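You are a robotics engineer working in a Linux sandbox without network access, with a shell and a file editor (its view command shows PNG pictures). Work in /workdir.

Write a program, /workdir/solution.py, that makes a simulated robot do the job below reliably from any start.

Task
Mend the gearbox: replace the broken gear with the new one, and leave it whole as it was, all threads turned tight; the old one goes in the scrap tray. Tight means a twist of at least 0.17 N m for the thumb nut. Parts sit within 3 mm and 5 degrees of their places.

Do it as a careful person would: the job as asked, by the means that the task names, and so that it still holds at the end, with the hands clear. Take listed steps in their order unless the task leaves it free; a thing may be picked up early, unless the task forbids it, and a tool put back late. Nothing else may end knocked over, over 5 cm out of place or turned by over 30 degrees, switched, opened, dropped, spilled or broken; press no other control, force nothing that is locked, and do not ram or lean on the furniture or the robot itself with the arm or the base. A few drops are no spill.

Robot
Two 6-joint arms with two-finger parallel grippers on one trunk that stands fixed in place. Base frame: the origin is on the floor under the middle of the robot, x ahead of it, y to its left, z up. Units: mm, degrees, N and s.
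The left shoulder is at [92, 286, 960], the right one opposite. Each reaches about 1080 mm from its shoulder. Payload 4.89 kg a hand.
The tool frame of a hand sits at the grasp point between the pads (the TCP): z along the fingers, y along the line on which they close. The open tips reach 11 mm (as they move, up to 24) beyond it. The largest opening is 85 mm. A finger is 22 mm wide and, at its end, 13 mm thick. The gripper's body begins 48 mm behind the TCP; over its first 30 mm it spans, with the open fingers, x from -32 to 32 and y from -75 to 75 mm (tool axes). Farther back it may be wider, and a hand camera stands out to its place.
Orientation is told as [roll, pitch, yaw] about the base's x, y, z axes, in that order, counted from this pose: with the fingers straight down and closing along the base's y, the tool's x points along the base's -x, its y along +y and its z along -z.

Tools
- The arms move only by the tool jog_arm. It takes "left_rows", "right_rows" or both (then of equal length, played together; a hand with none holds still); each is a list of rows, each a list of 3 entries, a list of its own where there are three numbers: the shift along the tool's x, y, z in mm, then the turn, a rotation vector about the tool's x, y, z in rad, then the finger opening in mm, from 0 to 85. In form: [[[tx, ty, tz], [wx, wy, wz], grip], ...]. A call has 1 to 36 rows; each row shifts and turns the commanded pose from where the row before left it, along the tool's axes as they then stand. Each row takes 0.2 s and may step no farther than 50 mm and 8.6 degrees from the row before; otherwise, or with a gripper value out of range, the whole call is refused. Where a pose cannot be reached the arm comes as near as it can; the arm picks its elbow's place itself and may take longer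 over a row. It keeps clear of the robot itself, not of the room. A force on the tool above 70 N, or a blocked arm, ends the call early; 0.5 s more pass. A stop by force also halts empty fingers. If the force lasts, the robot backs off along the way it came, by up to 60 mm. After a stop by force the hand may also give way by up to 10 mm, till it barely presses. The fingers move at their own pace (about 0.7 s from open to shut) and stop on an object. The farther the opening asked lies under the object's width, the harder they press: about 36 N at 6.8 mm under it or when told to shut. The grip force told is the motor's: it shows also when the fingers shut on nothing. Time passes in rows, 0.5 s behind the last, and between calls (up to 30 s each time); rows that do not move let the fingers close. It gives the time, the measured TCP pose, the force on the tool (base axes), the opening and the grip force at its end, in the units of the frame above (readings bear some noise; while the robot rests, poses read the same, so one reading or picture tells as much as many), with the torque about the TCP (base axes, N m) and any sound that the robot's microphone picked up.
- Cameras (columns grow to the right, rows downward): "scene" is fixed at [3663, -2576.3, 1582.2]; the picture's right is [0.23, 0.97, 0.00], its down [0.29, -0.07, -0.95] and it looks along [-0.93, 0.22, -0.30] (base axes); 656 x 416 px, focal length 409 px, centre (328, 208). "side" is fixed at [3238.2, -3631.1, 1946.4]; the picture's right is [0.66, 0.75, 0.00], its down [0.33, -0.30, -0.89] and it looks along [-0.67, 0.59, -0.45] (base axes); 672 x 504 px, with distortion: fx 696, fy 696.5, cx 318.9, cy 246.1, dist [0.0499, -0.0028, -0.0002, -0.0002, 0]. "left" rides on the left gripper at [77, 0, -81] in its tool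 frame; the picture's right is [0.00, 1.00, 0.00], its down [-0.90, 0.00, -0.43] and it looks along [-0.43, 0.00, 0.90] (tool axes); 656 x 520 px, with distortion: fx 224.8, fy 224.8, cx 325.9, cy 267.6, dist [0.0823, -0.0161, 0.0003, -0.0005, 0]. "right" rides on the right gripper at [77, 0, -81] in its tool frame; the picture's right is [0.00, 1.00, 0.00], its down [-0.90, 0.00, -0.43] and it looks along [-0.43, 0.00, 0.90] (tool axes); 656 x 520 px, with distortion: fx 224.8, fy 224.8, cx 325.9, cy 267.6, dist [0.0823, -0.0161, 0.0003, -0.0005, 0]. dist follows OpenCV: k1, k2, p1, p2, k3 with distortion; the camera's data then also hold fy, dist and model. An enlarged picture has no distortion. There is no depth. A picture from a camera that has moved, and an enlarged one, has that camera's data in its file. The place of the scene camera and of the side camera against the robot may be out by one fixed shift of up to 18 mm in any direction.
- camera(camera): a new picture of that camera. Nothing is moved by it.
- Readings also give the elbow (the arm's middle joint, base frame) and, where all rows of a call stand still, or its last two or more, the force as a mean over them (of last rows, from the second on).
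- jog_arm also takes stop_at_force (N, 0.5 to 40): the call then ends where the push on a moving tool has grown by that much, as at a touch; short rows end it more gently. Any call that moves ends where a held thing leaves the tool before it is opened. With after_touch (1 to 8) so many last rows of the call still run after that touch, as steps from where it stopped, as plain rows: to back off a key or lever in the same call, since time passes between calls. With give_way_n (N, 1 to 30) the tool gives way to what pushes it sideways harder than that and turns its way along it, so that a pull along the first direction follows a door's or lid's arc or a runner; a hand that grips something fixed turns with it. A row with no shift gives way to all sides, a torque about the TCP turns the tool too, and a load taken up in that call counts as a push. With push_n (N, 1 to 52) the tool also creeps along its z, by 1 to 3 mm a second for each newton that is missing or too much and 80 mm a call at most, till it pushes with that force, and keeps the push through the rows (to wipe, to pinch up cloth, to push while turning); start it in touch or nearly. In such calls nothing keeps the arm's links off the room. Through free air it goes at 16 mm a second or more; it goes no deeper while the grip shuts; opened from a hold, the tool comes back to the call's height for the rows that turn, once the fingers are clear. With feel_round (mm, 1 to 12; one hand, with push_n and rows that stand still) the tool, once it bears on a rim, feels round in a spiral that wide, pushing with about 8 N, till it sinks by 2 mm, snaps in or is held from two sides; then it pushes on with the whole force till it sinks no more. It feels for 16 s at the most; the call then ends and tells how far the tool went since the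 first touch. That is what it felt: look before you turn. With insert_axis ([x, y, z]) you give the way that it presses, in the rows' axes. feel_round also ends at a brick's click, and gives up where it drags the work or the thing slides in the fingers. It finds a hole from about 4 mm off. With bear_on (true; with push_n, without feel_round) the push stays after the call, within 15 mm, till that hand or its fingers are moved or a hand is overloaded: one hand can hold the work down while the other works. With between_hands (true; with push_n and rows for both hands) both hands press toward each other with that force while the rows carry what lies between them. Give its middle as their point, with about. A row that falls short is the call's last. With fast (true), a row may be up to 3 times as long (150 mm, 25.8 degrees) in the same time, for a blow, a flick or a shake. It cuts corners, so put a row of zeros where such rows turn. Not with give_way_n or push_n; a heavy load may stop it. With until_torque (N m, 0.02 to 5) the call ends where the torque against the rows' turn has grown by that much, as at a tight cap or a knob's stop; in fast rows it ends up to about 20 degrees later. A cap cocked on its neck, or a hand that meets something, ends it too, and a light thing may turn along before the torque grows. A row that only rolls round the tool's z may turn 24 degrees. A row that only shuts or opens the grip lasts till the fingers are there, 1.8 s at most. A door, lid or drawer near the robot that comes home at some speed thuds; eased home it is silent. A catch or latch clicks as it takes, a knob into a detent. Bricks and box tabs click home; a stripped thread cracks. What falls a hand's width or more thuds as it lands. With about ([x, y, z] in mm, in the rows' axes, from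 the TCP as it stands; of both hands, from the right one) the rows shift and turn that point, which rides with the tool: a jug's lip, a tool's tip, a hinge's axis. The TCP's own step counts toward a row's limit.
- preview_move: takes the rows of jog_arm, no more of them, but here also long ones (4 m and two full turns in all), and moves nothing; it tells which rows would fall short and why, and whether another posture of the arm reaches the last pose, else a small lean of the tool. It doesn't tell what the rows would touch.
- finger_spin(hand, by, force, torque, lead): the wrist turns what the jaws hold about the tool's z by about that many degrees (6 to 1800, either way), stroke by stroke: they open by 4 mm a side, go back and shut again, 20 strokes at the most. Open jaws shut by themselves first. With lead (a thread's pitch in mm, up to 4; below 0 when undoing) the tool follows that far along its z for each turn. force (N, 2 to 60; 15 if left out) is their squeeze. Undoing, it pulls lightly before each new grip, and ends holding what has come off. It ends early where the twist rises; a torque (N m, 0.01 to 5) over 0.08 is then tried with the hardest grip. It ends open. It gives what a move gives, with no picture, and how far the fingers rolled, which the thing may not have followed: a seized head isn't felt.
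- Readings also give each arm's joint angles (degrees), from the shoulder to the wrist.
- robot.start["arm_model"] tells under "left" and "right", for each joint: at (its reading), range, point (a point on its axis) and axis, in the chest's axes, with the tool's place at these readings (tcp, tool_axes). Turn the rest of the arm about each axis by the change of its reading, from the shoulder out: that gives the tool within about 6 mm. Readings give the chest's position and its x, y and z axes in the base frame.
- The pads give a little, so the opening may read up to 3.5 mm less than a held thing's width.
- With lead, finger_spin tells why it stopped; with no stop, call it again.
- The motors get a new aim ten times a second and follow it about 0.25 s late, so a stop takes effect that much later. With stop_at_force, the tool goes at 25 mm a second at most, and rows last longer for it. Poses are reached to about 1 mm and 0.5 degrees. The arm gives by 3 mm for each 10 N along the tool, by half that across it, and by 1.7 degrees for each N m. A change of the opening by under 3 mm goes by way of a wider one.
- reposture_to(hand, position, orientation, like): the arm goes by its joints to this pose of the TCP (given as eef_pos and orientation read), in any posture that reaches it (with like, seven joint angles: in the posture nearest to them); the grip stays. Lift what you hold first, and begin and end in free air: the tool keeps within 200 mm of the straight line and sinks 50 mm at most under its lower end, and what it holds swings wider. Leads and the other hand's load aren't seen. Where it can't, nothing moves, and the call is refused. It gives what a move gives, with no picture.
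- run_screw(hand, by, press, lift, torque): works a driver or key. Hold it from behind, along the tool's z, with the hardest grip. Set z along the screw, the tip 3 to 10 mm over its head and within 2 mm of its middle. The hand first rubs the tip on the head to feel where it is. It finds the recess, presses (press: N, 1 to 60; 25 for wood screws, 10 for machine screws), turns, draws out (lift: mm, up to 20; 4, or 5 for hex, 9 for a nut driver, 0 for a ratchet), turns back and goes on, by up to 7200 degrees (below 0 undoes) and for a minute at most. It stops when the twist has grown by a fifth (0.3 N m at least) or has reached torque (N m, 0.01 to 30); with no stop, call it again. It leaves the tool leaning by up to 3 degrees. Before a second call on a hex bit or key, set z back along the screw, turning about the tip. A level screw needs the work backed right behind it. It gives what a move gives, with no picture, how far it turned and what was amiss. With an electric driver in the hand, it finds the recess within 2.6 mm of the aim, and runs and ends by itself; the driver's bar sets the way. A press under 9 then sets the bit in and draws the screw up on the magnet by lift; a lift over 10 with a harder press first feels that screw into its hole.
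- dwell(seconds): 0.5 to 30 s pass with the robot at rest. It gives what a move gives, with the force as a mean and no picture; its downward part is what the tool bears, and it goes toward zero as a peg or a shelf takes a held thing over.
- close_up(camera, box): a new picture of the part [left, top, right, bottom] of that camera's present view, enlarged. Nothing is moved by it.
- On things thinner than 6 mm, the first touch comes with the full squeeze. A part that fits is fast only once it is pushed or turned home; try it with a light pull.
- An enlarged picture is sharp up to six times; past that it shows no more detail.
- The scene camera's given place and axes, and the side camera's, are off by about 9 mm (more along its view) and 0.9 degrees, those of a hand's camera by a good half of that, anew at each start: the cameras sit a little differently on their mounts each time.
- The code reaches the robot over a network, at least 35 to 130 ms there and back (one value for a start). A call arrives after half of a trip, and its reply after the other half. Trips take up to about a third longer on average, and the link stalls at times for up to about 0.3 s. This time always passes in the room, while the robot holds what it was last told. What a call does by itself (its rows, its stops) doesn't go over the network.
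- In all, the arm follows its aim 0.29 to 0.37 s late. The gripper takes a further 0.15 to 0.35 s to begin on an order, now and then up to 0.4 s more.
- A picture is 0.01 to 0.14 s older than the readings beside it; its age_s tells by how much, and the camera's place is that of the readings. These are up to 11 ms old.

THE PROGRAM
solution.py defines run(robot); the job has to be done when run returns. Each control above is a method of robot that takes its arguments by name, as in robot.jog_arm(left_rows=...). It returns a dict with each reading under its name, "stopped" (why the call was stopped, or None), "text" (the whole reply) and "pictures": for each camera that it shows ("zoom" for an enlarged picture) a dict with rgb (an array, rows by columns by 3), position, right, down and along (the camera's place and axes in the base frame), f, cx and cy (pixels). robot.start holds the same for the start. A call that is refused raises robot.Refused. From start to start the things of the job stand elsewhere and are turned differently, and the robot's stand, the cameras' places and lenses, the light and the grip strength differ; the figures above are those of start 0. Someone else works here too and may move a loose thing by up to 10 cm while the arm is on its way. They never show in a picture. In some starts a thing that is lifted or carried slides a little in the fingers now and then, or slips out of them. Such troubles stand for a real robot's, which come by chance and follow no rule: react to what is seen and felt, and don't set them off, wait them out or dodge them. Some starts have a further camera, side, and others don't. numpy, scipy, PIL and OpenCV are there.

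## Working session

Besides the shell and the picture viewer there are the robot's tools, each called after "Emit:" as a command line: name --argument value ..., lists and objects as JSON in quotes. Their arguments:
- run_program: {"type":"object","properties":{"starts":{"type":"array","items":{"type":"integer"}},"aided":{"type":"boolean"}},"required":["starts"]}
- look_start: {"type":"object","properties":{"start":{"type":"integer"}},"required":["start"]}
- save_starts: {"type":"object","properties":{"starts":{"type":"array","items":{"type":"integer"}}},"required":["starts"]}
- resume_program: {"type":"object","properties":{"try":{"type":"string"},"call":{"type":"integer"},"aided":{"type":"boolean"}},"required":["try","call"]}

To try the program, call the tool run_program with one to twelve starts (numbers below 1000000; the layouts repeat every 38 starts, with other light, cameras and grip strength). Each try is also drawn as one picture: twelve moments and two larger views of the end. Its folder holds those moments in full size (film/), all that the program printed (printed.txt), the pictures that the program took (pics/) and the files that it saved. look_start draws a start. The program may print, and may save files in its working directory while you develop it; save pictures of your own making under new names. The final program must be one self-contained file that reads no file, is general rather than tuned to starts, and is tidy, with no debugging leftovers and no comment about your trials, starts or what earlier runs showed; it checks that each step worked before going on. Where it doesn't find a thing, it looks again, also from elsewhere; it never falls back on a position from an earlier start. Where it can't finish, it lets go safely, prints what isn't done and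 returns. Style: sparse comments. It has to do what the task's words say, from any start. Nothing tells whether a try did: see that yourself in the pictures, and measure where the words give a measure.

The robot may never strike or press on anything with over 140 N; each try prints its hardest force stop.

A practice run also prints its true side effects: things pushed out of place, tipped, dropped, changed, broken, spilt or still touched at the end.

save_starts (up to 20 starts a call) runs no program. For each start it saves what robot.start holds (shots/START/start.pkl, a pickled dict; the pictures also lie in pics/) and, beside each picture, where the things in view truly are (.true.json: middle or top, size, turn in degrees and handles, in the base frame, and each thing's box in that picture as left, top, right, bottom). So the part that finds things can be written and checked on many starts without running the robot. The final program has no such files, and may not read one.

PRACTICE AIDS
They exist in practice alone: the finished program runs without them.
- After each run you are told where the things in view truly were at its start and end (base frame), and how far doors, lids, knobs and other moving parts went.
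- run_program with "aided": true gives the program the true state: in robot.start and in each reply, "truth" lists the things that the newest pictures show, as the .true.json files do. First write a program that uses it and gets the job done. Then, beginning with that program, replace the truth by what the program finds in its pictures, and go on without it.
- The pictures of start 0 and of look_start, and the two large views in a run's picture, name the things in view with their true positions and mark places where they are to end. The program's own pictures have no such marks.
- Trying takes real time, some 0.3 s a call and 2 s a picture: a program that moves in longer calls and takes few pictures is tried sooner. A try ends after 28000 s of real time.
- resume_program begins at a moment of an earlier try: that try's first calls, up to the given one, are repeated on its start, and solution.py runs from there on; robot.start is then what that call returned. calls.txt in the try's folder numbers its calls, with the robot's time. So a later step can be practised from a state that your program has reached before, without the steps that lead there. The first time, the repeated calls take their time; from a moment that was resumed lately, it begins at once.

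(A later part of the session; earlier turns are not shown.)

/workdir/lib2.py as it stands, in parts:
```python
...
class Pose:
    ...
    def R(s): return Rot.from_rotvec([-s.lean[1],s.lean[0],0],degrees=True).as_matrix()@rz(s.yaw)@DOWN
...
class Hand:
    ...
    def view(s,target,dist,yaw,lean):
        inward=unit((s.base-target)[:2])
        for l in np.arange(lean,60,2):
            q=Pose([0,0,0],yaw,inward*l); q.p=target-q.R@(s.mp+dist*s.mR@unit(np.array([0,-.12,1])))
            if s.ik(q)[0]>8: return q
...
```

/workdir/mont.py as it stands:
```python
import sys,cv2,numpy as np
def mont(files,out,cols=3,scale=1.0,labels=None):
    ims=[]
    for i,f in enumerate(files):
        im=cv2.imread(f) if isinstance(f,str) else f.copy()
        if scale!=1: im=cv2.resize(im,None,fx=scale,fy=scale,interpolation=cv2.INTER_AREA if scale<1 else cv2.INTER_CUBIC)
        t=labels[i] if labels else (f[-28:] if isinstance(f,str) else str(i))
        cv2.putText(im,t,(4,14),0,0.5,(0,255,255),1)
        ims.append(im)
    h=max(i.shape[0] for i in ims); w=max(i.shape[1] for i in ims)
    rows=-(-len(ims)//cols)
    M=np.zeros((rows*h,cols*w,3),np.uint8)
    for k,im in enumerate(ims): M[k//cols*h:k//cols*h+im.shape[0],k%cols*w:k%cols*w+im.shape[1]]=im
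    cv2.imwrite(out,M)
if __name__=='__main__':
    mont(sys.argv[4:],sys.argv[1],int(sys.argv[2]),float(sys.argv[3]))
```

Emit:
run_program --starts '[0,1,2,3,4,5,6,7,8,9,10,15]' --aided true

```text
start 0: the program ran to its end; ended at 26 s after 21 calls; force stops 0; side effects: none; picture: runs/009_start0/film.png
truly, at the start (base frame, mm): small gear middle [813.0, 140.0, 842.0], turned 18.0 degrees; small gear middle [887.0, 140.0, 842.0], turned 18.0 degrees; new gear middle [914.0, 219.0, 747.0], turned -147.0 degrees; gear cover middle [850.0, 140.0, 860.0], turned 0.0 degrees; thumb nut middle [782.0, 140.0, 862.0], turned 0.0 degrees; thumb nut middle [918.0, 140.0, 862.0], turned 0.0 degrees; broken gear middle [850.0, 140.0, 842.0], turned 0.0 degrees; scrap top [605.0, 118.0, 744.0], turned 28.0 degrees; leaflet middle [798.0, 411.0, 873.0], turned -11.0 degrees; oil can middle [400.0, 540.0, 833.0], turned 12.0 degrees; scrap tray middle [605.0, 118.0, 754.0], turned 28.0 degrees
truly, at the end (base frame, mm): small gear middle [813.0, 140.0, 842.0], turned 18.0 degrees; small gear middle [887.0, 140.0, 842.0], turned 18.0 degrees; new gear middle [914.0, 219.0, 747.0], turned -147.0 degrees; gear cover middle [850.0, 140.0, 860.0], turned 0.0 degrees; thumb nut middle [782.0, 140.0, 862.0], turned 0.0 degrees; thumb nut middle [918.0, 140.0, 862.0], turned 0.0 degrees; broken gear middle [850.0, 140.0, 842.0], turned 0.0 degrees; scrap top [605.0, 118.0, 744.0], turned 28.0 degrees; scrap tray middle [605.0, 118.0, 754.0], turned 28.0 degrees; leaflet middle [798.0, 411.0, 873.0], turned -11.0 degrees; orange ball middle [1089.0, 293.0, 765.0], turned -79.0 degrees; ball dish middle [1089.0, 293.0, 749.0], turned 18.0 degrees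; oil can middle [400.0, 540.0, 833.0], turned 12.0 degrees
left [809.47 155.2  959.92] [-28.28  10.02] [ 1.03  0.1  -1.32] None
left [857.34 150.13 968.18] [-0.  0.] [-0.14  0.37  1.52] None
left [862.02 136.57 968.18] [-0.  0.] [-0.02  0.73  0.72] None
left [850.89 127.53 968.18] [-0.  0.] [ 0.91 -0.23  0.62] None
right [814.24 114.9  960.51] [-24.47 -17.35] [0.06 1.5  0.19] None
right [821.9  134.48 965.79] [-13.05  -9.25] [ 0.2   0.62 -0.69] None
right [835.13 129.72 968.1 ] [-13.05  -9.25] [0.67 0.68 0.1 ] None
right [835.71 115.65 965.9 ] [-13.05  -9.25] [ 0.59 -0.15  0.5 ] None

start 1: the program ran to its end; ended at 28 s after 21 calls; force stops 0; side effects: none; picture: runs/009_start1/film.png
truly, at the start (base frame, mm): small gear middle [840.0, -14.0, 842.0], turned -72.0 degrees; small gear middle [840.0, -87.0, 842.0], turned -72.0 degrees; new gear middle [761.0, -140.0, 747.0], turned -46.0 degrees; gear cover middle [840.0, -50.0, 860.0], turned -90.0 degrees; thumb nut middle [840.0, 18.0, 862.0], turned -90.0 degrees; thumb nut middle [840.0, -118.0, 862.0], turned -90.0 degrees; broken gear middle [840.0, -50.0, 842.0], turned -90.0 degrees; scrap top [850.0, 109.0, 744.0], turned 170.0 degrees; scrap tray middle [850.0, 109.0, 754.0], turned 170.0 degrees
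truly, at the end (base frame, mm): small gear middle [840.0, -14.0, 842.0], turned -72.0 degrees; small gear middle [840.0, -87.0, 842.0], turned -72.0 degrees; new gear middle [761.0, -140.0, 747.0], turned -46.0 degrees; gear cover middle [840.0, -50.0, 860.0], turned -90.0 degrees; thumb nut middle [840.0, 18.0, 862.0], turned -90.0 degrees; thumb nut middle [840.0, -118.0, 862.0], turned -90.0 degrees; broken gear middle [840.0, -50.0, 842.0], turned -90.0 degrees; scrap top [850.0, 109.0, 744.0], turned 170.0 degrees; leaflet middle [1045.0, -7.0, 873.0], turned -94.0 degrees; scrap tray middle [850.0, 109.0, 754.0], turned 170.0 degrees; orange ball middle [822.0, -404.0, 765.0], turned -170.0 degrees; ball dish middle [822.0, -404.0, 749.0], turned -73.0 degrees
left [803.35 -28.66 960.33] [-25.7   15.48] [-0.65 -0.94 -0.53] None
left [841.16 -36.21 968.04] [-5.14  3.1 ] [ 0.34  0.31 -0.04] None
left [838.18 -49.66 968.91] [-6.85  4.13] [-0.18  0.26  0.09] None
left [827.09 -57.23 967.92] [-5.14  3.1 ] [-0.09 -0.37 -0.52] None
right [801.39 -67.97 961.09] [-27.11 -12.86] [-0.09  0.07  0.11] None
right [838.41 -36.42 968.84] [-0. -0.] [ 0.19 -0.48  0.06] None
right [852.21 -43.86 968.84] [-0. -0.] [0.89 0.46 0.76] None
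right [849.95 -59.38 968.84] [-0. -0.] [-0.45 -0.12 -0.04] None

start 2: the program ran to its end; ended at 27 s after 21 calls; force stops 0; side effects: none; picture: runs/009_start2/film.png
truly, at the start (base frame, mm): small gear middle [840.0, 36.0, 842.0], turned -72.0 degrees; small gear middle [840.0, -37.0, 842.0], turned -72.0 degrees; new gear middle [736.0, 105.0, 747.0], turned 92.0 degrees; gear cover middle [840.0, 0.0, 860.0], turned -90.0 degrees; thumb nut middle [840.0, 68.0, 862.0], turned -90.0 degrees; thumb nut middle [840.0, -68.0, 862.0], turned -90.0 degrees; broken gear middle [840.0, 0.0, 842.0], turned -90.0 degrees; scrap top [855.0, 222.0, 744.0], turned -93.0 degrees
truly, at the end (base frame, mm): small gear middle [840.0, 36.0, 842.0], turned -72.0 degrees; small gear middle [840.0, -37.0, 842.0], turned -72.0 degrees; new gear middle [736.0, 105.0, 747.0], turned 92.0 degrees; gear cover middle [840.0, 0.0, 860.0], turned -90.0 degrees; thumb nut middle [840.0, 68.0, 862.0], turned -90.0 degrees; thumb nut middle [840.0, -68.0, 862.0], turned -90.0 degrees; broken gear middle [840.0, 0.0, 842.0], turned -90.0 degrees; scrap top [855.0, 222.0, 744.0], turned -93.0 degrees; scrap tray middle [855.0, 222.0, 754.0], turned -93.0 degrees; leaflet middle [1161.0, 24.0, 873.0], turned -100.0 degrees; orange ball middle [1037.0, -309.0, 765.0], turned -153.0 degrees; ball dish middle [1037.0, -309.0, 749.0], turned -56.0 degrees
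left [802.25  20.91 959.73] [-26.41  14.22] [0.65 0.19 0.97] None
left [845.67  10.49 968.02] [-1.76  0.95] [-0.17  0.01  0.08] None
left [844.59  -1.88 968.56] [-3.52  1.9 ] [-0.19  0.38  0.44] None
left [835.39 -10.65 968.05] [-1.76  0.95] [ 0.21 -0.05  0.35] None
right [801.71 -20.87 960.36] [-26.41 -14.22] [ 0.39  0.57 -0.26] None
right [835.08  10.51 968.81] [-1.76 -0.95] [0.62 0.39 0.69] None
right [844.33   2.08 969.32] [-3.52 -1.9 ] [-0.33  0.12 -0.12] None
right [845.78 -10.22 968.79] [-1.76 -0.95] [-0.58 -0.38  0.11] None

start 3: the program ran to its end; ended at 28 s after 21 calls; force stops 0; side effects: none; picture: runs/009_start3/film.png
truly, at the start (base frame, mm): small gear middle [840.0, -14.0, 842.0], turned -72.0 degrees; small gear middle [840.0, -87.0, 842.0], turned -72.0 degrees; new gear middle [704.0, -130.0, 747.0], turned 162.0 degrees; gear cover middle [840.0, -50.0, 860.0], turned -90.0 degrees; thumb nut middle [840.0, 18.0, 862.0], turned -90.0 degrees; thumb nut middle [840.0, -118.0, 862.0], turned -90.0 degrees; broken gear middle [840.0, -50.0, 842.0], turned -90.0 degrees; scrap top [938.0, 87.0, 744.0], turned -55.0 degrees
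truly, at the end (base frame, mm): small gear middle [840.0, -14.0, 842.0], turned -72.0 degrees; small gear middle [840.0, -87.0, 842.0], turned -72.0 degrees; new gear middle [704.0, -130.0, 747.0], turned 162.0 degrees; gear cover middle [840.0, -50.0, 860.0], turned -90.0 degrees; thumb nut middle [840.0, 18.0, 862.0], turned -90.0 degrees; thumb nut middle [840.0, -118.0, 862.0], turned -90.0 degrees; broken gear middle [840.0, -50.0, 842.0], turned -90.0 degrees; scrap top [938.0, 87.0, 744.0], turned -55.0 degrees; scrap tray middle [938.0, 87.0, 754.0], turned -55.0 degrees; orange ball middle [1025.0, -285.0, 765.0], turned -176.0 degrees; leaflet middle [1180.0, -3.0, 873.0], turned -88.0 degrees; ball dish middle [1025.0, -285.0, 749.0], turned -79.0 degrees
left [804.18 -28.11 960.66] [-25.7   15.48] [-0.18  1.71  0.64] None
left [841.   -35.17 968.04] [-5.14  3.1 ] [ 0.1  -0.13  0.26] None
left [839.09 -49.15 969.06] [-6.85  4.13] [ 0.51  0.25 -0.36] None
left [827.87 -57.91 968.1 ] [-5.14  3.1 ] [-0.07  0.51  0.9 ] None
right [800.89 -67.63 961.08] [-27.11 -12.86] [ 0.71  0.33 -0.58] None
right [837.91 -36.74 968.98] [-0. -0.] [ 0.49 -0.86  0.42] None
right [851.74 -43.5  968.98] [-0. -0.] [ 0.56 -0.6  -0.08] None
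right [850.12 -58.81 968.98] [-0. -0.] [-0.12  0.01  0.42] None

start 4: the program ran to its end; ended at 26 s after 21 calls; force stops 0; side effects: none; picture: runs/009_start4/film.png
truly, at the start (base frame, mm): small gear middle [840.0, -14.0, 842.0], turned -72.0 degrees; small gear middle [840.0, -87.0, 842.0], turned -72.0 degrees; new gear middle [846.0, -198.0, 747.0], turned -118.0 degrees; gear cover middle [840.0, -50.0, 860.0], turned -90.0 degrees; thumb nut middle [840.0, 18.0, 862.0], turned -90.0 degrees; thumb nut middle [840.0, -118.0, 862.0], turned -90.0 degrees; broken gear middle [840.0, -50.0, 842.0], turned -90.0 degrees; scrap top [903.0, 176.0, 744.0], turned -82.0 degrees; orange ball middle [838.0, -432.0, 765.0], turned 179.0 degrees; ball dish middle [838.0, -432.0, 749.0], turned -84.0 degrees
truly, at the end (base frame, mm): small gear middle [840.0, -14.0, 842.0], turned -72.0 degrees; small gear middle [840.0, -87.0, 842.0], turned -72.0 degrees; new gear middle [846.0, -198.0, 747.0], turned -118.0 degrees; gear cover middle [840.0, -50.0, 860.0], turned -90.0 degrees; thumb nut middle [840.0, 18.0, 862.0], turned -90.0 degrees; thumb nut middle [840.0, -118.0, 862.0], turned -90.0 degrees; broken gear middle [840.0, -50.0, 842.0], turned -90.0 degrees; scrap top [903.0, 176.0, 744.0], turned -82.0 degrees; leaflet middle [1141.0, -28.0, 873.0], turned -103.0 degrees; scrap tray middle [903.0, 176.0, 754.0], turned -82.0 degrees; orange ball middle [838.0, -432.0, 765.0], turned 179.0 degrees; ball dish middle [838.0, -432.0, 749.0], turned -84.0 degrees
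left [803.92 -27.87 960.22] [-25.7   15.48] [ 0.78 -0.43  0.78] None
left [840.57 -35.45 967.82] [-5.14  3.1 ] [-0.47 -0.55  0.58] None
left [838.72 -48.84 968.78] [-6.85  4.13] [-1.12 -0.66  0.42] None
left [828.05 -57.43 967.88] [-5.14  3.1 ] [-0.55 -0.57 -0.18] None
right [800.04 -68.14 960.71] [-27.11 -12.86] [ 0.96  1.04 -1.11] None
right [838.11 -37.77 969.15] [-0. -0.] [ 0.39 -0.03 -0.95] None
right [850.85 -44.04 969.15] [-0. -0.] [ 0.35 -0.36 -0.75] None
right [849.31 -58.15 969.15] [-0. -0.] [ 1.19 -0.25 -0.35] None

start 5: the program ran to its end; ended at 26 s after 21 calls; force stops 0; side effects: none; picture: runs/009_start5/film.png
truly, at the start (base frame, mm): small gear middle [790.0, 36.0, 842.0], turned -72.0 degrees; small gear middle [790.0, -37.0, 842.0], turned -72.0 degrees; new gear middle [686.0, -95.0, 747.0], turned 174.0 degrees; gear cover middle [790.0, 0.0, 860.0], turned -90.0 degrees; thumb nut middle [790.0, 68.0, 862.0], turned -90.0 degrees; thumb nut middle [790.0, -68.0, 862.0], turned -90.0 degrees; broken gear middle [790.0, 0.0, 842.0], turned -90.0 degrees; scrap top [938.0, 224.0, 744.0], turned -91.0 degrees; scrap tray middle [938.0, 224.0, 754.0], turned -91.0 degrees
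truly, at the end (base frame, mm): small gear middle [790.0, 36.0, 842.0], turned -72.0 degrees; small gear middle [790.0, -37.0, 842.0], turned -72.0 degrees; new gear middle [686.0, -95.0, 747.0], turned 174.0 degrees; gear cover middle [790.0, 0.0, 860.0], turned -90.0 degrees; thumb nut middle [790.0, 68.0, 862.0], turned -90.0 degrees; thumb nut middle [790.0, -68.0, 862.0], turned -90.0 degrees; broken gear middle [790.0, 0.0, 842.0], turned -90.0 degrees; scrap top [938.0, 224.0, 744.0], turned -91.0 degrees; orange ball middle [915.0, -265.0, 765.0], turned 178.0 degrees; scrap tray middle [938.0, 224.0, 754.0], turned -91.0 degrees; leaflet middle [1130.0, -50.0, 873.0], turned -92.0 degrees; ball dish middle [915.0, -265.0, 749.0], turned -85.0 degrees
left [753.84  21.28 960.76] [-26.    14.96] [ 0.56  1.12 -0.96] None
left [800.48   9.36 968.24] [-0.  0.] [-0.38  0.24 -0.74] None
left [802.38  -6.64 968.24] [-0.  0.] [-0.18 -0.46  0.26] None
left [787.99 -13.91 968.24] [-0.  0.] [ 0.81  0.71 -0.14] None
right [752.31 -20.95 961.34] [-26.   -14.96] [-2.31  0.15 -0.04] None
right [787.08  13.02 969.32] [-0. -0.] [ 0.62 -1.42  0.18] None
right [801.23   7.2  969.32] [-0. -0.] [ 0.37 -0.9   0.48] None
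right [800.61  -8.09 969.32] [-0. -0.] [-1.11 -0.31  0.08] None

start 6: the program ran to its end; ended at 27 s after 21 calls; force stops 0; side effects: none; picture: runs/009_start6/film.png
truly, at the start (base frame, mm): small gear middle [840.0, -114.0, 842.0], turned -72.0 degrees; small gear middle [840.0, -187.0, 842.0], turned -72.0 degrees; new gear middle [727.0, -127.0, 747.0], turned -101.0 degrees; gear cover middle [840.0, -150.0, 860.0], turned -90.0 degrees; thumb nut middle [840.0, -82.0, 862.0], turned -90.0 degrees; thumb nut middle [840.0, -218.0, 862.0], turned -90.0 degrees; broken gear middle [840.0, -150.0, 842.0], turned -90.0 degrees; scrap top [877.0, 141.0, 744.0], turned -102.0 degrees; orange ball middle [877.0, -505.0, 765.0], turned -153.0 degrees; ball dish middle [877.0, -505.0, 749.0], turned -57.0 degrees
truly, at the end (base frame, mm): small gear middle [840.0, -114.0, 842.0], turned -72.0 degrees; small gear middle [840.0, -187.0, 842.0], turned -72.0 degrees; new gear middle [727.0, -127.0, 747.0], turned -101.0 degrees; gear cover middle [840.0, -150.0, 860.0], turned -90.0 degrees; thumb nut middle [840.0, -82.0, 862.0], turned -90.0 degrees; thumb nut middle [840.0, -218.0, 862.0], turned -90.0 degrees; broken gear middle [840.0, -150.0, 842.0], turned -90.0 degrees; scrap top [877.0, 141.0, 744.0], turned -102.0 degrees; leaflet middle [1041.0, -204.0, 873.0], turned -82.0 degrees; scrap tray middle [877.0, 141.0, 754.0], turned -102.0 degrees; orange ball middle [877.0, -505.0, 765.0], turned -153.0 degrees; ball dish middle [877.0, -505.0, 749.0], turned -57.0 degrees
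left [ 805.5  -125.14  959.89] [-24.22  17.7 ] [-1.1  -0.06  0.41] None
left [ 829.89 -127.46  965.72] [-11.3    8.26] [-0.29  0.76  0.88] None
left [ 826.03 -140.14  967.21] [-12.92   9.44] [-0.23 -0.16 -0.31] None
left [ 814.93 -147.06  965.59] [-11.3    8.26] [ 0.17 -0.24  0.31] None
right [ 799.35 -163.46  960.81] [-28.35  -9.81] [-0.35  0.76 -0.51] None
right [ 839.63 -136.67  968.71] [-0. -0.] [-0.23  0.67 -0.91] None
right [ 852.4  -145.09  968.71] [-0. -0.] [ 0.5   0.29 -0.41] None
right [ 848.85 -159.97  968.71] [-0. -0.] [ 0.65 -0.23 -0.61] None

start 7: the program ran to its end; ended at 27 s after 21 calls; force stops 0; side effects: none; picture: runs/009_start7/film.png
truly, at the start (base frame, mm): small gear middle [790.0, 36.0, 842.0], turned -72.0 degrees; small gear middle [790.0, -37.0, 842.0], turned -72.0 degrees; new gear middle [752.0, -170.0, 747.0], turned -177.0 degrees; gear cover middle [790.0, 0.0, 860.0], turned -90.0 degrees; thumb nut middle [790.0, 68.0, 862.0], turned -90.0 degrees; thumb nut middle [790.0, -68.0, 862.0], turned -90.0 degrees; broken gear middle [790.0, 0.0, 842.0], turned -90.0 degrees; scrap top [747.0, 183.0, 744.0], turned -91.0 degrees; scrap tray middle [747.0, 183.0, 754.0], turned -91.0 degrees; orange ball middle [747.0, -378.0, 765.0], turned 169.0 degrees; ball dish middle [747.0, -378.0, 749.0], turned -94.0 degrees
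truly, at the end (base frame, mm): small gear middle [790.0, 36.0, 842.0], turned -72.0 degrees; small gear middle [790.0, -37.0, 842.0], turned -72.0 degrees; new gear middle [752.0, -170.0, 747.0], turned -177.0 degrees; gear cover middle [790.0, 0.0, 860.0], turned -90.0 degrees; thumb nut middle [790.0, 68.0, 862.0], turned -90.0 degrees; thumb nut middle [790.0, -68.0, 862.0], turned -90.0 degrees; broken gear middle [790.0, 0.0, 842.0], turned -90.0 degrees; scrap top [747.0, 183.0, 744.0], turned -91.0 degrees; leaflet middle [1024.0, -121.0, 873.0], turned -89.0 degrees; scrap tray middle [747.0, 183.0, 754.0], turned -91.0 degrees; orange ball middle [747.0, -378.0, 765.0], turned 169.0 degrees; ball dish middle [747.0, -378.0, 749.0], turned -94.0 degrees
left [753.38  22.11 960.35] [-26.    14.96] [ 0.92 -0.41  0.65] None
left [799.47   9.15 968.3 ] [-0.  0.] [-0.27  0.65 -0.3 ] None
left [801.84  -5.77 968.3 ] [-0.  0.] [0.66 0.17 0.1 ] None
left [788.63 -13.1  968.3 ] [-0.  0.] [ 0.17  0.5  -0.3 ] None
right [752.21 -21.55 960.87] [-26.   -14.96] [ 2.59 -0.75 -0.47] None
right [787.64  12.54 969.11] [-0. -0.] [ 0.76 -0.94 -0.11] None
right [800.98   6.51 969.11] [-0. -0.] [ 0.72  0.29 -0.61] None
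right [799.87  -8.09 969.11] [-0. -0.] [ 0.53  0.29 -1.21] None

start 8: the program ran to its end; ended at 27 s after 21 calls; force stops 0; side effects: none; picture: runs/009_start8/film.png
truly, at the start (base frame, mm): small gear middle [790.0, -64.0, 842.0], turned -72.0 degrees; small gear middle [790.0, -137.0, 842.0], turned -72.0 degrees; new gear middle [684.0, -88.0, 747.0], turned -96.0 degrees; gear cover middle [790.0, -100.0, 860.0], turned -90.0 degrees; thumb nut middle [790.0, -32.0, 862.0], turned -90.0 degrees; thumb nut middle [790.0, -168.0, 862.0], turned -90.0 degrees; broken gear middle [790.0, -100.0, 842.0], turned -90.0 degrees; scrap top [843.0, 65.0, 744.0], turned -106.0 degrees; orange ball middle [797.0, -298.0, 765.0], turned -153.0 degrees; ball dish middle [797.0, -298.0, 749.0], turned -56.0 degrees
truly, at the end (base frame, mm): small gear middle [790.0, -64.0, 842.0], turned -72.0 degrees; small gear middle [790.0, -137.0, 842.0], turned -72.0 degrees; new gear middle [684.0, -88.0, 747.0], turned -96.0 degrees; gear cover middle [790.0, -100.0, 860.0], turned -90.0 degrees; thumb nut middle [790.0, -32.0, 862.0], turned -90.0 degrees; thumb nut middle [790.0, -168.0, 862.0], turned -90.0 degrees; broken gear middle [790.0, -100.0, 842.0], turned -90.0 degrees; scrap top [843.0, 65.0, 744.0], turned -106.0 degrees; orange ball middle [797.0, -298.0, 765.0], turned -153.0 degrees; scrap tray middle [843.0, 65.0, 754.0], turned -106.0 degrees; ball dish middle [797.0, -298.0, 749.0], turned -56.0 degrees; leaflet middle [1057.0, -65.0, 873.0], turned -88.0 degrees
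left [754.67 -76.06 960.48] [-24.43  17.41] [-0.97 -1.24  0.02] None
left [795.35 -88.9  968.47] [-3.26  2.32] [-0.15 -0.4   1.13] None
left [ 790.96 -101.91  969.15] [-4.89  3.48] [-1.36 -0.29  0.15] None
left [ 779.33 -108.15  968.34] [-3.26  2.32] [-0.93 -0.05  0.16] None
right [ 751.06 -117.42  961.44] [-27.48 -12.04] [1.44 0.02 0.46] None
right [789.44 -86.23 969.18] [-0. -0.] [ 0.56 -0.07  0.22] None
right [802.74 -94.76 969.18] [-0. -0.] [ 0.66 -0.54  0.12] None
right [ 799.28 -110.18  969.18] [-0. -0.] [ 0.12 -0.02 -0.18] None

start 9: the program ran to its end; ended at 27 s after 21 calls; force stops 0; side effects: none; picture: runs/009_start9/film.png
truly, at the start (base frame, mm): small gear middle [840.0, 137.0, 842.0], turned -72.0 degrees; small gear middle [840.0, 63.0, 842.0], turned -72.0 degrees; new gear middle [755.0, -141.0, 747.0], turned -125.0 degrees; gear cover middle [840.0, 100.0, 860.0], turned -90.0 degrees; thumb nut middle [840.0, 168.0, 862.0], turned -90.0 degrees; thumb nut middle [840.0, 32.0, 862.0], turned -90.0 degrees; broken gear middle [840.0, 100.0, 842.0], turned -90.0 degrees; scrap top [944.0, 395.0, 744.0], turned -82.0 degrees
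truly, at the end (base frame, mm): small gear middle [840.0, 137.0, 842.0], turned -72.0 degrees; small gear middle [840.0, 63.0, 842.0], turned -72.0 degrees; new gear middle [755.0, -141.0, 747.0], turned -125.0 degrees; gear cover middle [840.0, 100.0, 860.0], turned -90.0 degrees; thumb nut middle [840.0, 168.0, 862.0], turned -90.0 degrees; thumb nut middle [840.0, 32.0, 862.0], turned -90.0 degrees; broken gear middle [840.0, 100.0, 842.0], turned -90.0 degrees; scrap top [944.0, 395.0, 744.0], turned -82.0 degrees; leaflet middle [1149.0, 79.0, 873.0], turned -90.0 degrees; scrap tray middle [944.0, 395.0, 754.0], turned -82.0 degrees; orange ball middle [851.0, -279.0, 765.0], turned -158.0 degrees; ball dish middle [851.0, -279.0, 749.0], turned -61.0 degrees
left [799.26 116.24 959.35] [-27.76  11.39] [ 0.14 -1.04 -0.85] None
left [848.19 108.36 967.97] [-0.  0.] [-0.59 -0.76 -0.67] None
left [850.66  95.16 967.97] [-0.  0.] [-0.46 -0.66 -0.17] None
left [839.1   88.33 967.97] [-0.  0.] [ 0.2  -0.23 -0.27] None
right [804.41  75.65 960.62] [-24.96 -16.64] [-0.71 -0.15 -0.02] None
right [821.66 102.21 967.9 ] [-8.32 -5.55] [ 0.24 -0.51 -0.4 ] None
right [832.04  94.07 969.02] [-9.98 -6.66] [-0.14 -0.07 -0.62] None
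right [834.39  81.4  967.74] [-8.32 -5.55] [ 0.21 -0.6   0.56] None

start 10: the program ran to its end; ended at 28 s after 21 calls; force stops 0; side effects: none; picture: runs/009_start10/film.png
truly, at the start (base frame, mm): small gear middle [790.0, -64.0, 842.0], turned -72.0 degrees; small gear middle [790.0, -137.0, 842.0], turned -72.0 degrees; new gear middle [682.0, -145.0, 747.0], turned 117.0 degrees; gear cover middle [790.0, -100.0, 860.0], turned -90.0 degrees; thumb nut middle [790.0, -32.0, 862.0], turned -90.0 degrees; thumb nut middle [790.0, -168.0, 862.0], turned -90.0 degrees; broken gear middle [790.0, -100.0, 842.0], turned -90.0 degrees; scrap top [817.0, 144.0, 744.0], turned -83.0 degrees
truly, at the end (base frame, mm): small gear middle [790.0, -64.0, 842.0], turned -72.0 degrees; small gear middle [790.0, -137.0, 842.0], turned -72.0 degrees; new gear middle [682.0, -145.0, 747.0], turned 117.0 degrees; gear cover middle [790.0, -100.0, 860.0], turned -90.0 degrees; thumb nut middle [790.0, -32.0, 862.0], turned -90.0 degrees; thumb nut middle [790.0, -168.0, 862.0], turned -90.0 degrees; broken gear middle [790.0, -100.0, 842.0], turned -90.0 degrees; scrap top [817.0, 144.0, 744.0], turned -83.0 degrees; orange ball middle [941.0, -336.0, 765.0], turned -163.0 degrees; scrap tray middle [817.0, 144.0, 754.0], turned -83.0 degrees; leaflet middle [1110.0, -180.0, 873.0], turned -91.0 degrees; ball dish middle [941.0, -336.0, 749.0], turned -66.0 degrees
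left [754.81 -75.76 960.59] [-24.43  17.41] [-1.01  0.26 -0.59] None
left [795.16 -88.62 968.58] [-3.26  2.32] [0.04 0.62 0.62] None
left [ 791.14 -101.64  969.28] [-4.89  3.48] [-0.34  0.34 -0.08] None
left [ 779.64 -108.24  968.49] [-3.26  2.32] [-0.44 -0.16  0.61] None
right [ 750.68 -117.97  960.98] [-27.48 -12.04] [ 0.82  0.67 -0.48] None
right [789.83 -86.93 969.07] [-0. -0.] [-0.23 -0.27 -0.37] None
right [802.22 -95.37 969.07] [-0. -0.] [ 0.78  0.37 -0.37] None
right [ 798.53 -109.9   969.07] [-0. -0.] [ 0.67  0.1  -0.57] None

start 15: the program ran to its end; ended at 26 s after 21 calls; force stops 0; side effects: none; picture: runs/009_start15/film.png
truly, at the start (base frame, mm): small gear middle [840.0, 36.0, 842.0], turned -72.0 degrees; small gear middle [840.0, -37.0, 842.0], turned -72.0 degrees; new gear middle [1020.0, 145.0, 747.0], turned 172.0 degrees; gear cover middle [840.0, 0.0, 860.0], turned -90.0 degrees; thumb nut middle [840.0, 68.0, 862.0], turned -90.0 degrees; thumb nut middle [840.0, -68.0, 862.0], turned -90.0 degrees; broken gear middle [840.0, 0.0, 842.0], turned -90.0 degrees; scrap top [867.0, 206.0, 744.0], turned -116.0 degrees; scrap tray middle [867.0, 206.0, 754.0], turned -116.0 degrees
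truly, at the end (base frame, mm): small gear middle [840.0, 36.0, 842.0], turned -72.0 degrees; small gear middle [840.0, -37.0, 842.0], turned -72.0 degrees; new gear middle [1020.0, 145.0, 747.0], turned 172.0 degrees; gear cover middle [840.0, 0.0, 860.0], turned -90.0 degrees; thumb nut middle [840.0, 68.0, 862.0], turned -90.0 degrees; thumb nut middle [840.0, -68.0, 862.0], turned -90.0 degrees; broken gear middle [840.0, 0.0, 842.0], turned -90.0 degrees; scrap top [867.0, 206.0, 744.0], turned -116.0 degrees; scrap tray middle [867.0, 206.0, 754.0], turned -116.0 degrees; orange ball middle [1026.0, -197.0, 765.0], turned -158.0 degrees; ball dish middle [1026.0, -197.0, 749.0], turned -61.0 degrees; leaflet middle [1212.0, 57.0, 873.0], turned -89.0 degrees
left [801.75  21.19 959.54] [-26.41  14.22] [-1.75 -0.79  2.26] None
left [845.21  10.1  968.13] [-1.76  0.95] [ 0.09 -0.3  -0.63] None
left [844.06  -1.59 968.63] [-3.52  1.9 ] [-0.66 -0.61 -0.43] None
left [835.48 -10.06 968.16] [-1.76  0.95] [-0.08 -0.54 -0.26] None
right [801.68 -21.38 960.59] [-26.41 -14.22] [ 0.52  1.18 -0.89] None
right [835.52  10.45 969.15] [-1.76 -0.95] [ 1.68  0.25 -0.35] None
right [844.41   1.63 969.64] [-3.52 -1.9 ] [ 0.49 -0.63 -0.44] None
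right [845.39 -10.47 969.11] [-1.76 -0.95] [ 0.81 -0.13  0.69] None
```

```bash
cd /workdir; ls runs; ls runs/009_start0
```

```text
003_start7
004_start7
005_start7
006_start7
007_start7
008_start7
009_start0
009_start1
009_start10
009_start15
009_start2
009_start3
009_start4
009_start5
009_start6
009_start7
009_start8
009_start9
calls.txt
data.pkl
film
film.png
pics
printed.txt
solution.py
```

```bash
cd /workdir; cat > v1.py <<'E'
import pickle,cv2
from mont import mont
def bgr(p): return p['rgb'][::-1,::-1,::-1].copy()
ims=[];lab=[]
for s in (0,3,15):
    D=pickle.load(open(f'runs/009_start{s}/data.pkl','rb'))
    for side,o in D['survey']: ims.append(bgr(o['pictures'][side]));lab.append(f'{s} {side}')
mont(ims,'v/a.png',4,.75,lab)
ims=[]
D=pickle.load(open(f'runs/009_start3/data.pkl','rb'))
for side,r,z in D['cal']: ims.append(bgr(z['pictures']['zoom']));print(ims[-1].shape,z['pictures']['zoom']['f'])
mont(ims,'v/b.png',4,.7)
E
python3 v1.py
```

```text
(521, 656, 3) 465.1
(521, 656, 3) 532.8
(521, 656, 3) 549.1
(521, 656, 3) 497.3
(521, 656, 3) 492.8
(521, 656, 3) 514.9
(521, 656, 3) 617.7
(521, 656, 3) 526.2
```

View /workdir/v/a.png

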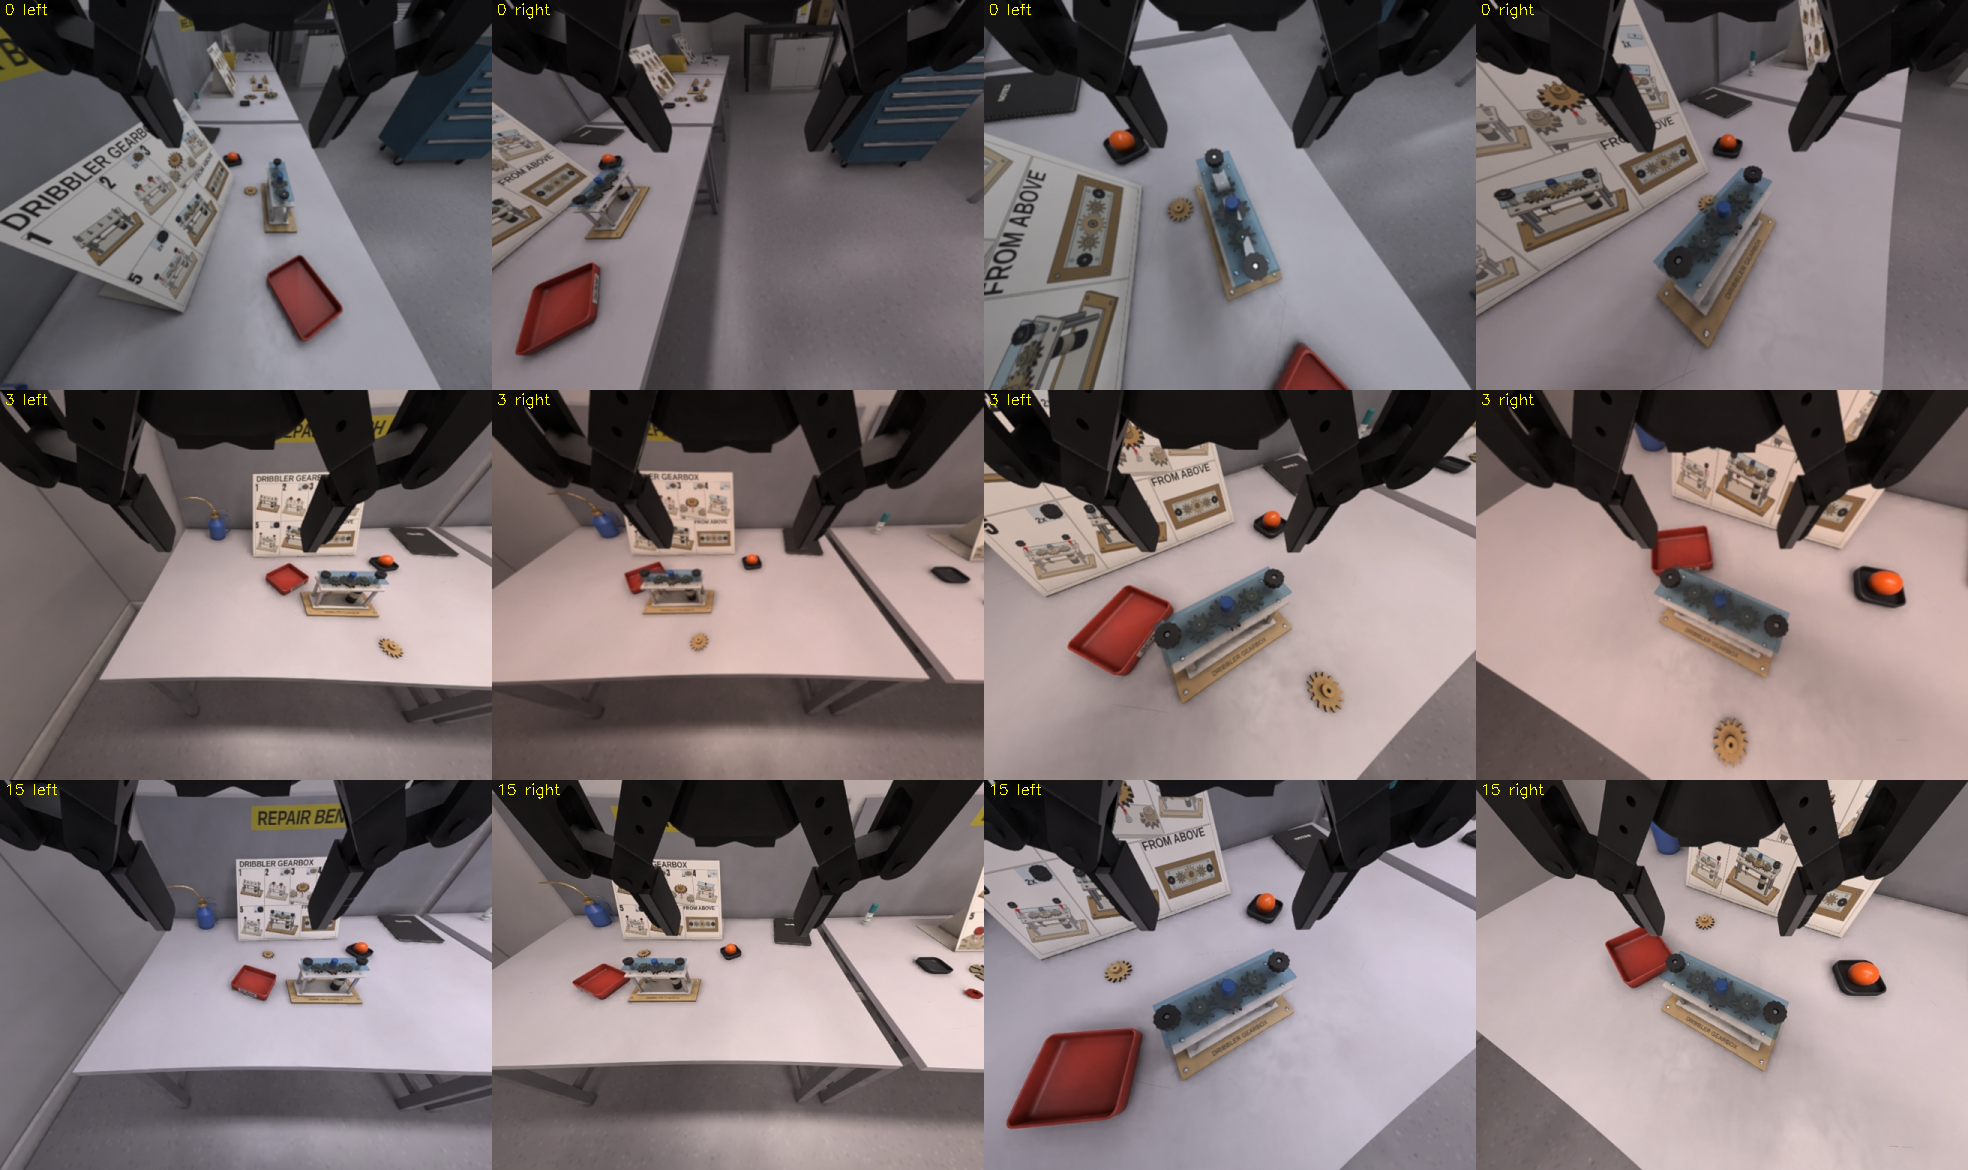

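View /workdir/v/b.png

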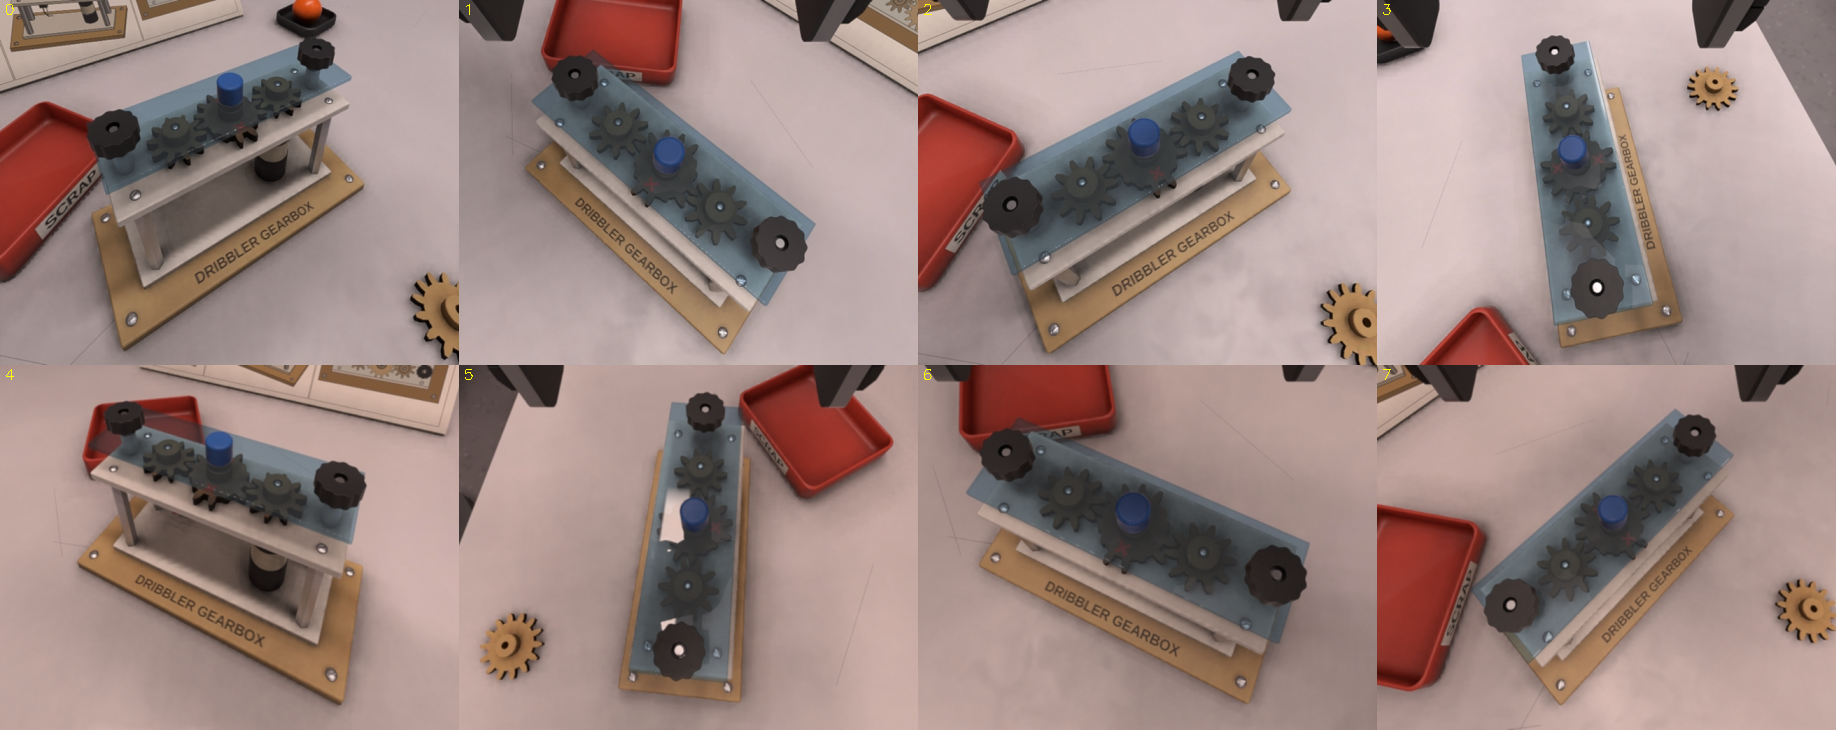

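```bash
mkdir -p /workdir/src; cd /workdir; cat > src/a_vision.py <<'E'
import math

import cv2
import numpy as np
from scipy import ndimage
from scipy.optimize import least_squares
from scipy.spatial.transform import Rotation

UP = np.array([0.0, 0.0, 1.0])


def unit(v):
    return v / np.maximum(np.linalg.norm(v, axis=-1, keepdims=True), 1e-9)


def turn(vector):
    return Rotation.from_rotvec(np.asarray(vector, float), degrees=True).as_matrix()


def wrap(angle, period=360.0):
    return (angle + period / 2) % period - period / 2


def bearing(v):
    return math.degrees(math.atan2(v[1], v[0]))


class Frame:
    """A rigid pose: a place and three axes."""

    def __init__(self, p, R=0.0):
        self.p = np.array(p, float)
        self.R = turn(UP * R) if np.isscalar(R) else R

    def __call__(self, points):
        return np.asarray(points, float) @ self.R.T + self.p

    def __matmul__(self, other):
        return Frame(self(other.p), self.R @ other.R)

    def inverse(self):
        return Frame(-self.R.T @ self.p, self.R.T)

    def nudged(self, change):
        return Frame(self.p + change[:3], turn(change[3:6]) @ self.R)

    @property
    def yaw(self):
        return bearing(self.R[:, 0])

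    @property
    def tilt(self):
        return math.degrees(math.acos(np.clip(self.R[2, 2], -1, 1)))


class Lens:
    """What is learnt about one hand camera: its mounting error and its colour cast."""

    def __init__(self):
        self.error = np.zeros(6)
        self.white = np.ones(3)


class View:
    """A picture with its geometry and its colour channels."""

    def __init__(self, picture, lens):
        self.lens = lens
        self.rgb = np.asarray(picture["rgb"])
        self.size = np.array(self.rgb.shape[1::-1])
        self.given = Frame(picture["position"], np.c_[picture["right"], picture["down"], picture["along"]])
        self.f = np.array([picture["f"], picture.get("fy", picture["f"])])
        self.centre = np.array([picture["cx"], picture["cy"]]) - 0.5
        self.dist = np.array(picture.get("dist", np.zeros(5)), float)
        self.channels = {}

    @property
    def camera(self):
        return self.given @ Frame(self.lens.error[:3], turn(self.lens.error[3:]))

    def project(self, points):
        local = self.camera.inverse()(points)
        xy = local[..., :2] / np.maximum(local[..., 2:], 1e-3)
        xy = np.clip(xy, -50, 50)
        if self.dist.any():
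            k1, k2, p1, p2, k3 = self.dist
            x, y = xy[..., 0], xy[..., 1]
            r2 = np.minimum(x * x + y * y, 4.0)
            gain = 1 + r2 * (k1 + r2 * (k2 + r2 * k3))
            xy = np.stack([x * gain + 2 * p1 * x * y + p2 * (r2 + 2 * x * x),
                           y * gain + p1 * (r2 + 2 * y * y) + 2 * p2 * x * y], -1)
        return xy * self.f + self.centre

    def rays(self, pixels):
        xy = ((np.asarray(pixels, float) - self.centre) / self.f).reshape(-1, 1, 2)
        xy = cv2.undistortPoints(xy, np.eye(3), self.dist).reshape(-1, 2)
        return unit(np.c_[xy, np.ones(len(xy))] @ self.camera.R.T)

    def at_height(self, pixels, z):
        rays, origin = self.rays(pixels), self.camera.p
        return origin + rays * ((z - origin[2]) / np.minimum(rays[:, 2:], -1e-3))

    def inside(self, pixels, margin=1):
        return ((pixels >= margin) & (pixels <= self.size - 1 - margin)).all(-1)

    def scale(self, point):
        return self.f[0] / max(self.camera.inverse()(point)[2], 1.0)

    def channel(self, name):
        if name not in self.channels:
            smooth = cv2.GaussianBlur(self.rgb.astype(np.float32), (0, 0), 0.8)
            r, g, b = np.moveaxis(np.log(smooth / self.lens.white.astype(np.float32) + 10), -1, 0)
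            grey = (r + g + b) / 3
            self.channels.update(light=grey, dark=-grey, yellow=r - b, blue=b - r, red=r - g,
                                 brass=(r + g) / 2 - b + 0.5 * r)
        return self.channels[name]

    def sample(self, image, pixels, outside=np.nan):
        values = ndimage.map_coordinates(image, [pixels[..., 1], pixels[..., 0]], order=1, mode="nearest")
        return np.where(self.inside(pixels, 0), values, outside)


# ---- Outlines of the parts. A part's frame lies in the middle of its underside.

class Outline:
    """A closed curve drawn up from low to high; the channel is higher inside it than outside."""

    def __init__(self, curve, low, high, channel, step=1.0, at=(0, 0), weight=1.0):
        closed = np.vstack([curve, curve[:1]])
        run = np.r_[0, np.cumsum(np.linalg.norm(np.diff(closed, axis=0), axis=1))]
        marks = np.arange(step / 2, run[-1], step)

        def along(s):
            return np.stack([np.interp(s % run[-1], run, closed[:, k]) for k in (0, 1)], 1)

        tangent = unit(along(marks + 0.1) - along(marks - 0.1))
        self.xy = along(marks) + at
        self.normal = np.c_[tangent[:, 1], -tangent[:, 0], np.zeros(len(marks))]
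        self.low, self.high, self.channel, self.weight = low, high, channel, weight

    def seen_from(self, eye):
        facing = ((eye[:2] - self.xy) * self.normal[:, :2]).sum(1) > 0
        near, far = (self.low, self.high) if eye[2] > self.high else (self.high, self.low)
        return np.c_[self.xy, np.where(facing, near, far)], self.normal


def ring(radius, count=96):
    angle = np.arange(count) * 2 * np.pi / count
    return np.c_[np.cos(angle), np.sin(angle)] * (radius(angle)[:, None] if callable(radius) else radius)


def oblong(half_x, half_y, corner=0.5):
    arc = ring(corner, 32)
    return np.vstack([arc[8 * k:8 * k + 8] + np.multiply(sign, [half_x - corner, half_y - corner])
                      for k, sign in enumerate([(1, 1), (-1, 1), (-1, -1), (1, -1)])])


def toothed(teeth, flank):
    tooth = np.array([(x, -y) for x, y in flank] + flank[::-1])
    return np.vstack([tooth @ turn(UP * 360 * k / teeth)[:2, :2].T for k in range(teeth)])


def hidden(points, eye, blockers):
    """Which points lie behind an upright box (half_x, half_y) or cylinder (radius, None)."""
    result = np.zeros(len(points), bool)
    for x, y, half_x, half_y, low, high in blockers:
        for z in np.linspace(low, high, 2 + int((high - low) / 5)):
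            part = (z - points[:, 2]) / (eye[2] - points[:, 2] + 1e-9)
            offset = np.abs(points[:, :2] + part[:, None] * (eye[:2] - points[:, :2]) - (x, y))
            within = np.hypot(*offset.T) < half_x if half_y is None else (offset < (half_x, half_y)).all(1)
            result |= within & (part > 1e-4) & (part < 1)
    return result


class Shape:
    def __init__(self, outlines, blockers=()):
        self.outlines, self.blockers = outlines, blockers


class Matches:
    """Points of a shape's outline, each paired with the picture edge found across from it."""

    def __init__(self, view, shape, frame, reach, veil=None):
        self.view = view
        eye = frame.inverse()(view.camera.p)
        steps = np.arange(-reach - 1.5, reach + 1.6, 0.5)
        found = []
        for outline in shape.outlines:
            points, normals = outline.seen_from(eye)
            pixels = view.project(frame(points))
            along = unit(view.project(frame(points + 0.1 * np.cross(UP, normals))) - pixels)
            across = along[:, ::-1] * (1, -1)
            across *= np.sign(((view.project(frame(points + 0.1 * normals)) - pixels) * across).sum(1))[:, None]
            shown = view.inside(pixels, 3) & ~hidden(points + 0.01 * normals, eye, shape.blockers)
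            if veil is not None:
                shown &= ~veil(frame(points), view.camera.p)
            line = pixels[:, None] + steps[:, None] * across[:, None]
            image = view.channel(outline.channel)
            profile = sum(view.sample(image, line + k * along[:, None]) for k in (-0.8, 0, 0.8)) / 3
            fall = np.nan_to_num(profile[:, :-4] - profile[:, 4:])
            offsets = steps[2:-2]
            peak = (fall[:, 1:-1] >= fall[:, :-2]) & (fall[:, 1:-1] >= fall[:, 2:])
            best = 1 + np.argmax(peak * fall[:, 1:-1] * (1 - 0.5 * (offsets[1:-1] / reach) ** 2), 1)
            rows = np.arange(len(best))
            before, top, after = (fall[rows, best + k] for k in (-1, 0, 1))
            shift = offsets[best] + 0.25 * (before - after) / np.minimum(before - 2 * top + after, -1e-6)
            weight = outline.weight * np.clip(top / 0.15, 0, 1) * (top > 0.04) * peak[rows, best - 1]
            found.append([a[shown] for a in (points, pixels + shift[:, None] * across, across, weight)])
        self.points, self.pixels, self.across, self.weight = (np.concatenate(a) for a in zip(*found))

    def misses(self, frame):
        return ((self.view.project(frame(self.points)) - self.pixels) * self.across).sum(1)

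    def residuals(self, frame):
        return self.weight * self.misses(frame)

    def share(self, frame, tolerance=1.2):
        """The part of the visible outline that lies on an edge."""
        if len(self.weight) < 20:
            return 0.0
        return float(((np.abs(self.misses(frame)) < tolerance) & (self.weight > 0)).mean())


def solve(residuals, start, spread, scale):
    """Robust least squares; spread tells how far each unknown may be from zero."""
    def terms(x):
        r = residuals(x) / scale
        return np.r_[np.sign(r) * np.sqrt(np.log1p(r * r)), x / spread]

    return least_squares(terms, start, x_scale=np.minimum(spread, 1.0), max_nfev=12).x


def fit(view, shape, frame, spread, reaches=(8, 4, 2.5), veil=None):
    """Moves a frame till the shape lies on the picture's edges; gives it and the share that matches."""
    spread = np.array(spread, float)
    free, change = spread > 0, np.zeros(6)

    def moved(x):
        change[free] = x
        return frame.nudged(change)

    x = np.zeros(free.sum())
    for reach in reaches:
        matches = Matches(view, shape, moved(x), reach, veil)
        x = solve(lambda y: matches.residuals(moved(y)), x, spread[free], reach / 4)
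    return moved(x), matches.share(moved(x))
E
cat > dev.py <<'E'
import sys,pickle,json,glob,cv2,numpy as np
np.set_printoptions(suppress=True,precision=2,linewidth=170)
from mont import mont
def draw(view,items,scale=1,crop=None,flip=True):
    im=cv2.resize(view.rgb[...,::-1].copy(),None,fx=scale,fy=scale,interpolation=cv2.INTER_CUBIC)
    for pts,col in items:
        for u in pts:
            if np.all(np.abs(u)<5000): cv2.circle(im,tuple(np.round(((u+.5)*scale-.5)*8).astype(int)),6,col,-1,cv2.LINE_AA,3)
    return im[::-1,::-1].copy() if flip else im
def loadpic(path):
    p=json.load(open(path+'.json')); p={k:(np.array(v) if isinstance(v,list) else v) for k,v in p.items()}
    p['rgb']=cv2.imread(path+'.png')[...,::-1].copy(); return p
E
cat > t1.py <<'E'
from dev import *
exec(open('src/a_vision.py').read())
# top views of the base, the gear and the nut, for measuring
def top(view,c,z,half,res,yaw=0):
    g=np.arange(-half,half,res)+res/2; X,Y=np.meshgrid(g,g)
    P=Frame([c[0],c[1],z],yaw)(np.stack([X,-Y,0*X],-1)); u=view.project(P).astype(np.float32)
    return cv2.remap(view.rgb[...,::-1],u[...,0],u[...,1],cv2.INTER_CUBIC)
L=Lens()
a=top(View(loadpic('runs/003_start7/pics/003_zoom'),L),(790,0),748,125,.4,-90)
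b=top(View(loadpic('runs/004_start7/pics/024_zoom'),L),(752,-170),746,31.25,.1,-90)
c=top(View(loadpic('runs/004_start7/pics/020_zoom'),L),(790,-68),868,15.625,.05,-90)
d=top(View(loadpic('runs/007_start7/pics/132_zoom'),L),(790,-36.5),841,31.25,.1,-90)
e=top(View(loadpic('runs/007_start7/pics/115_zoom'),L),(790,0),834,93.75,.3,-90)
mont([a,b,c,d,e],'v/a.png',3)
E
python3 t1.py
```

```text
(no output)
```

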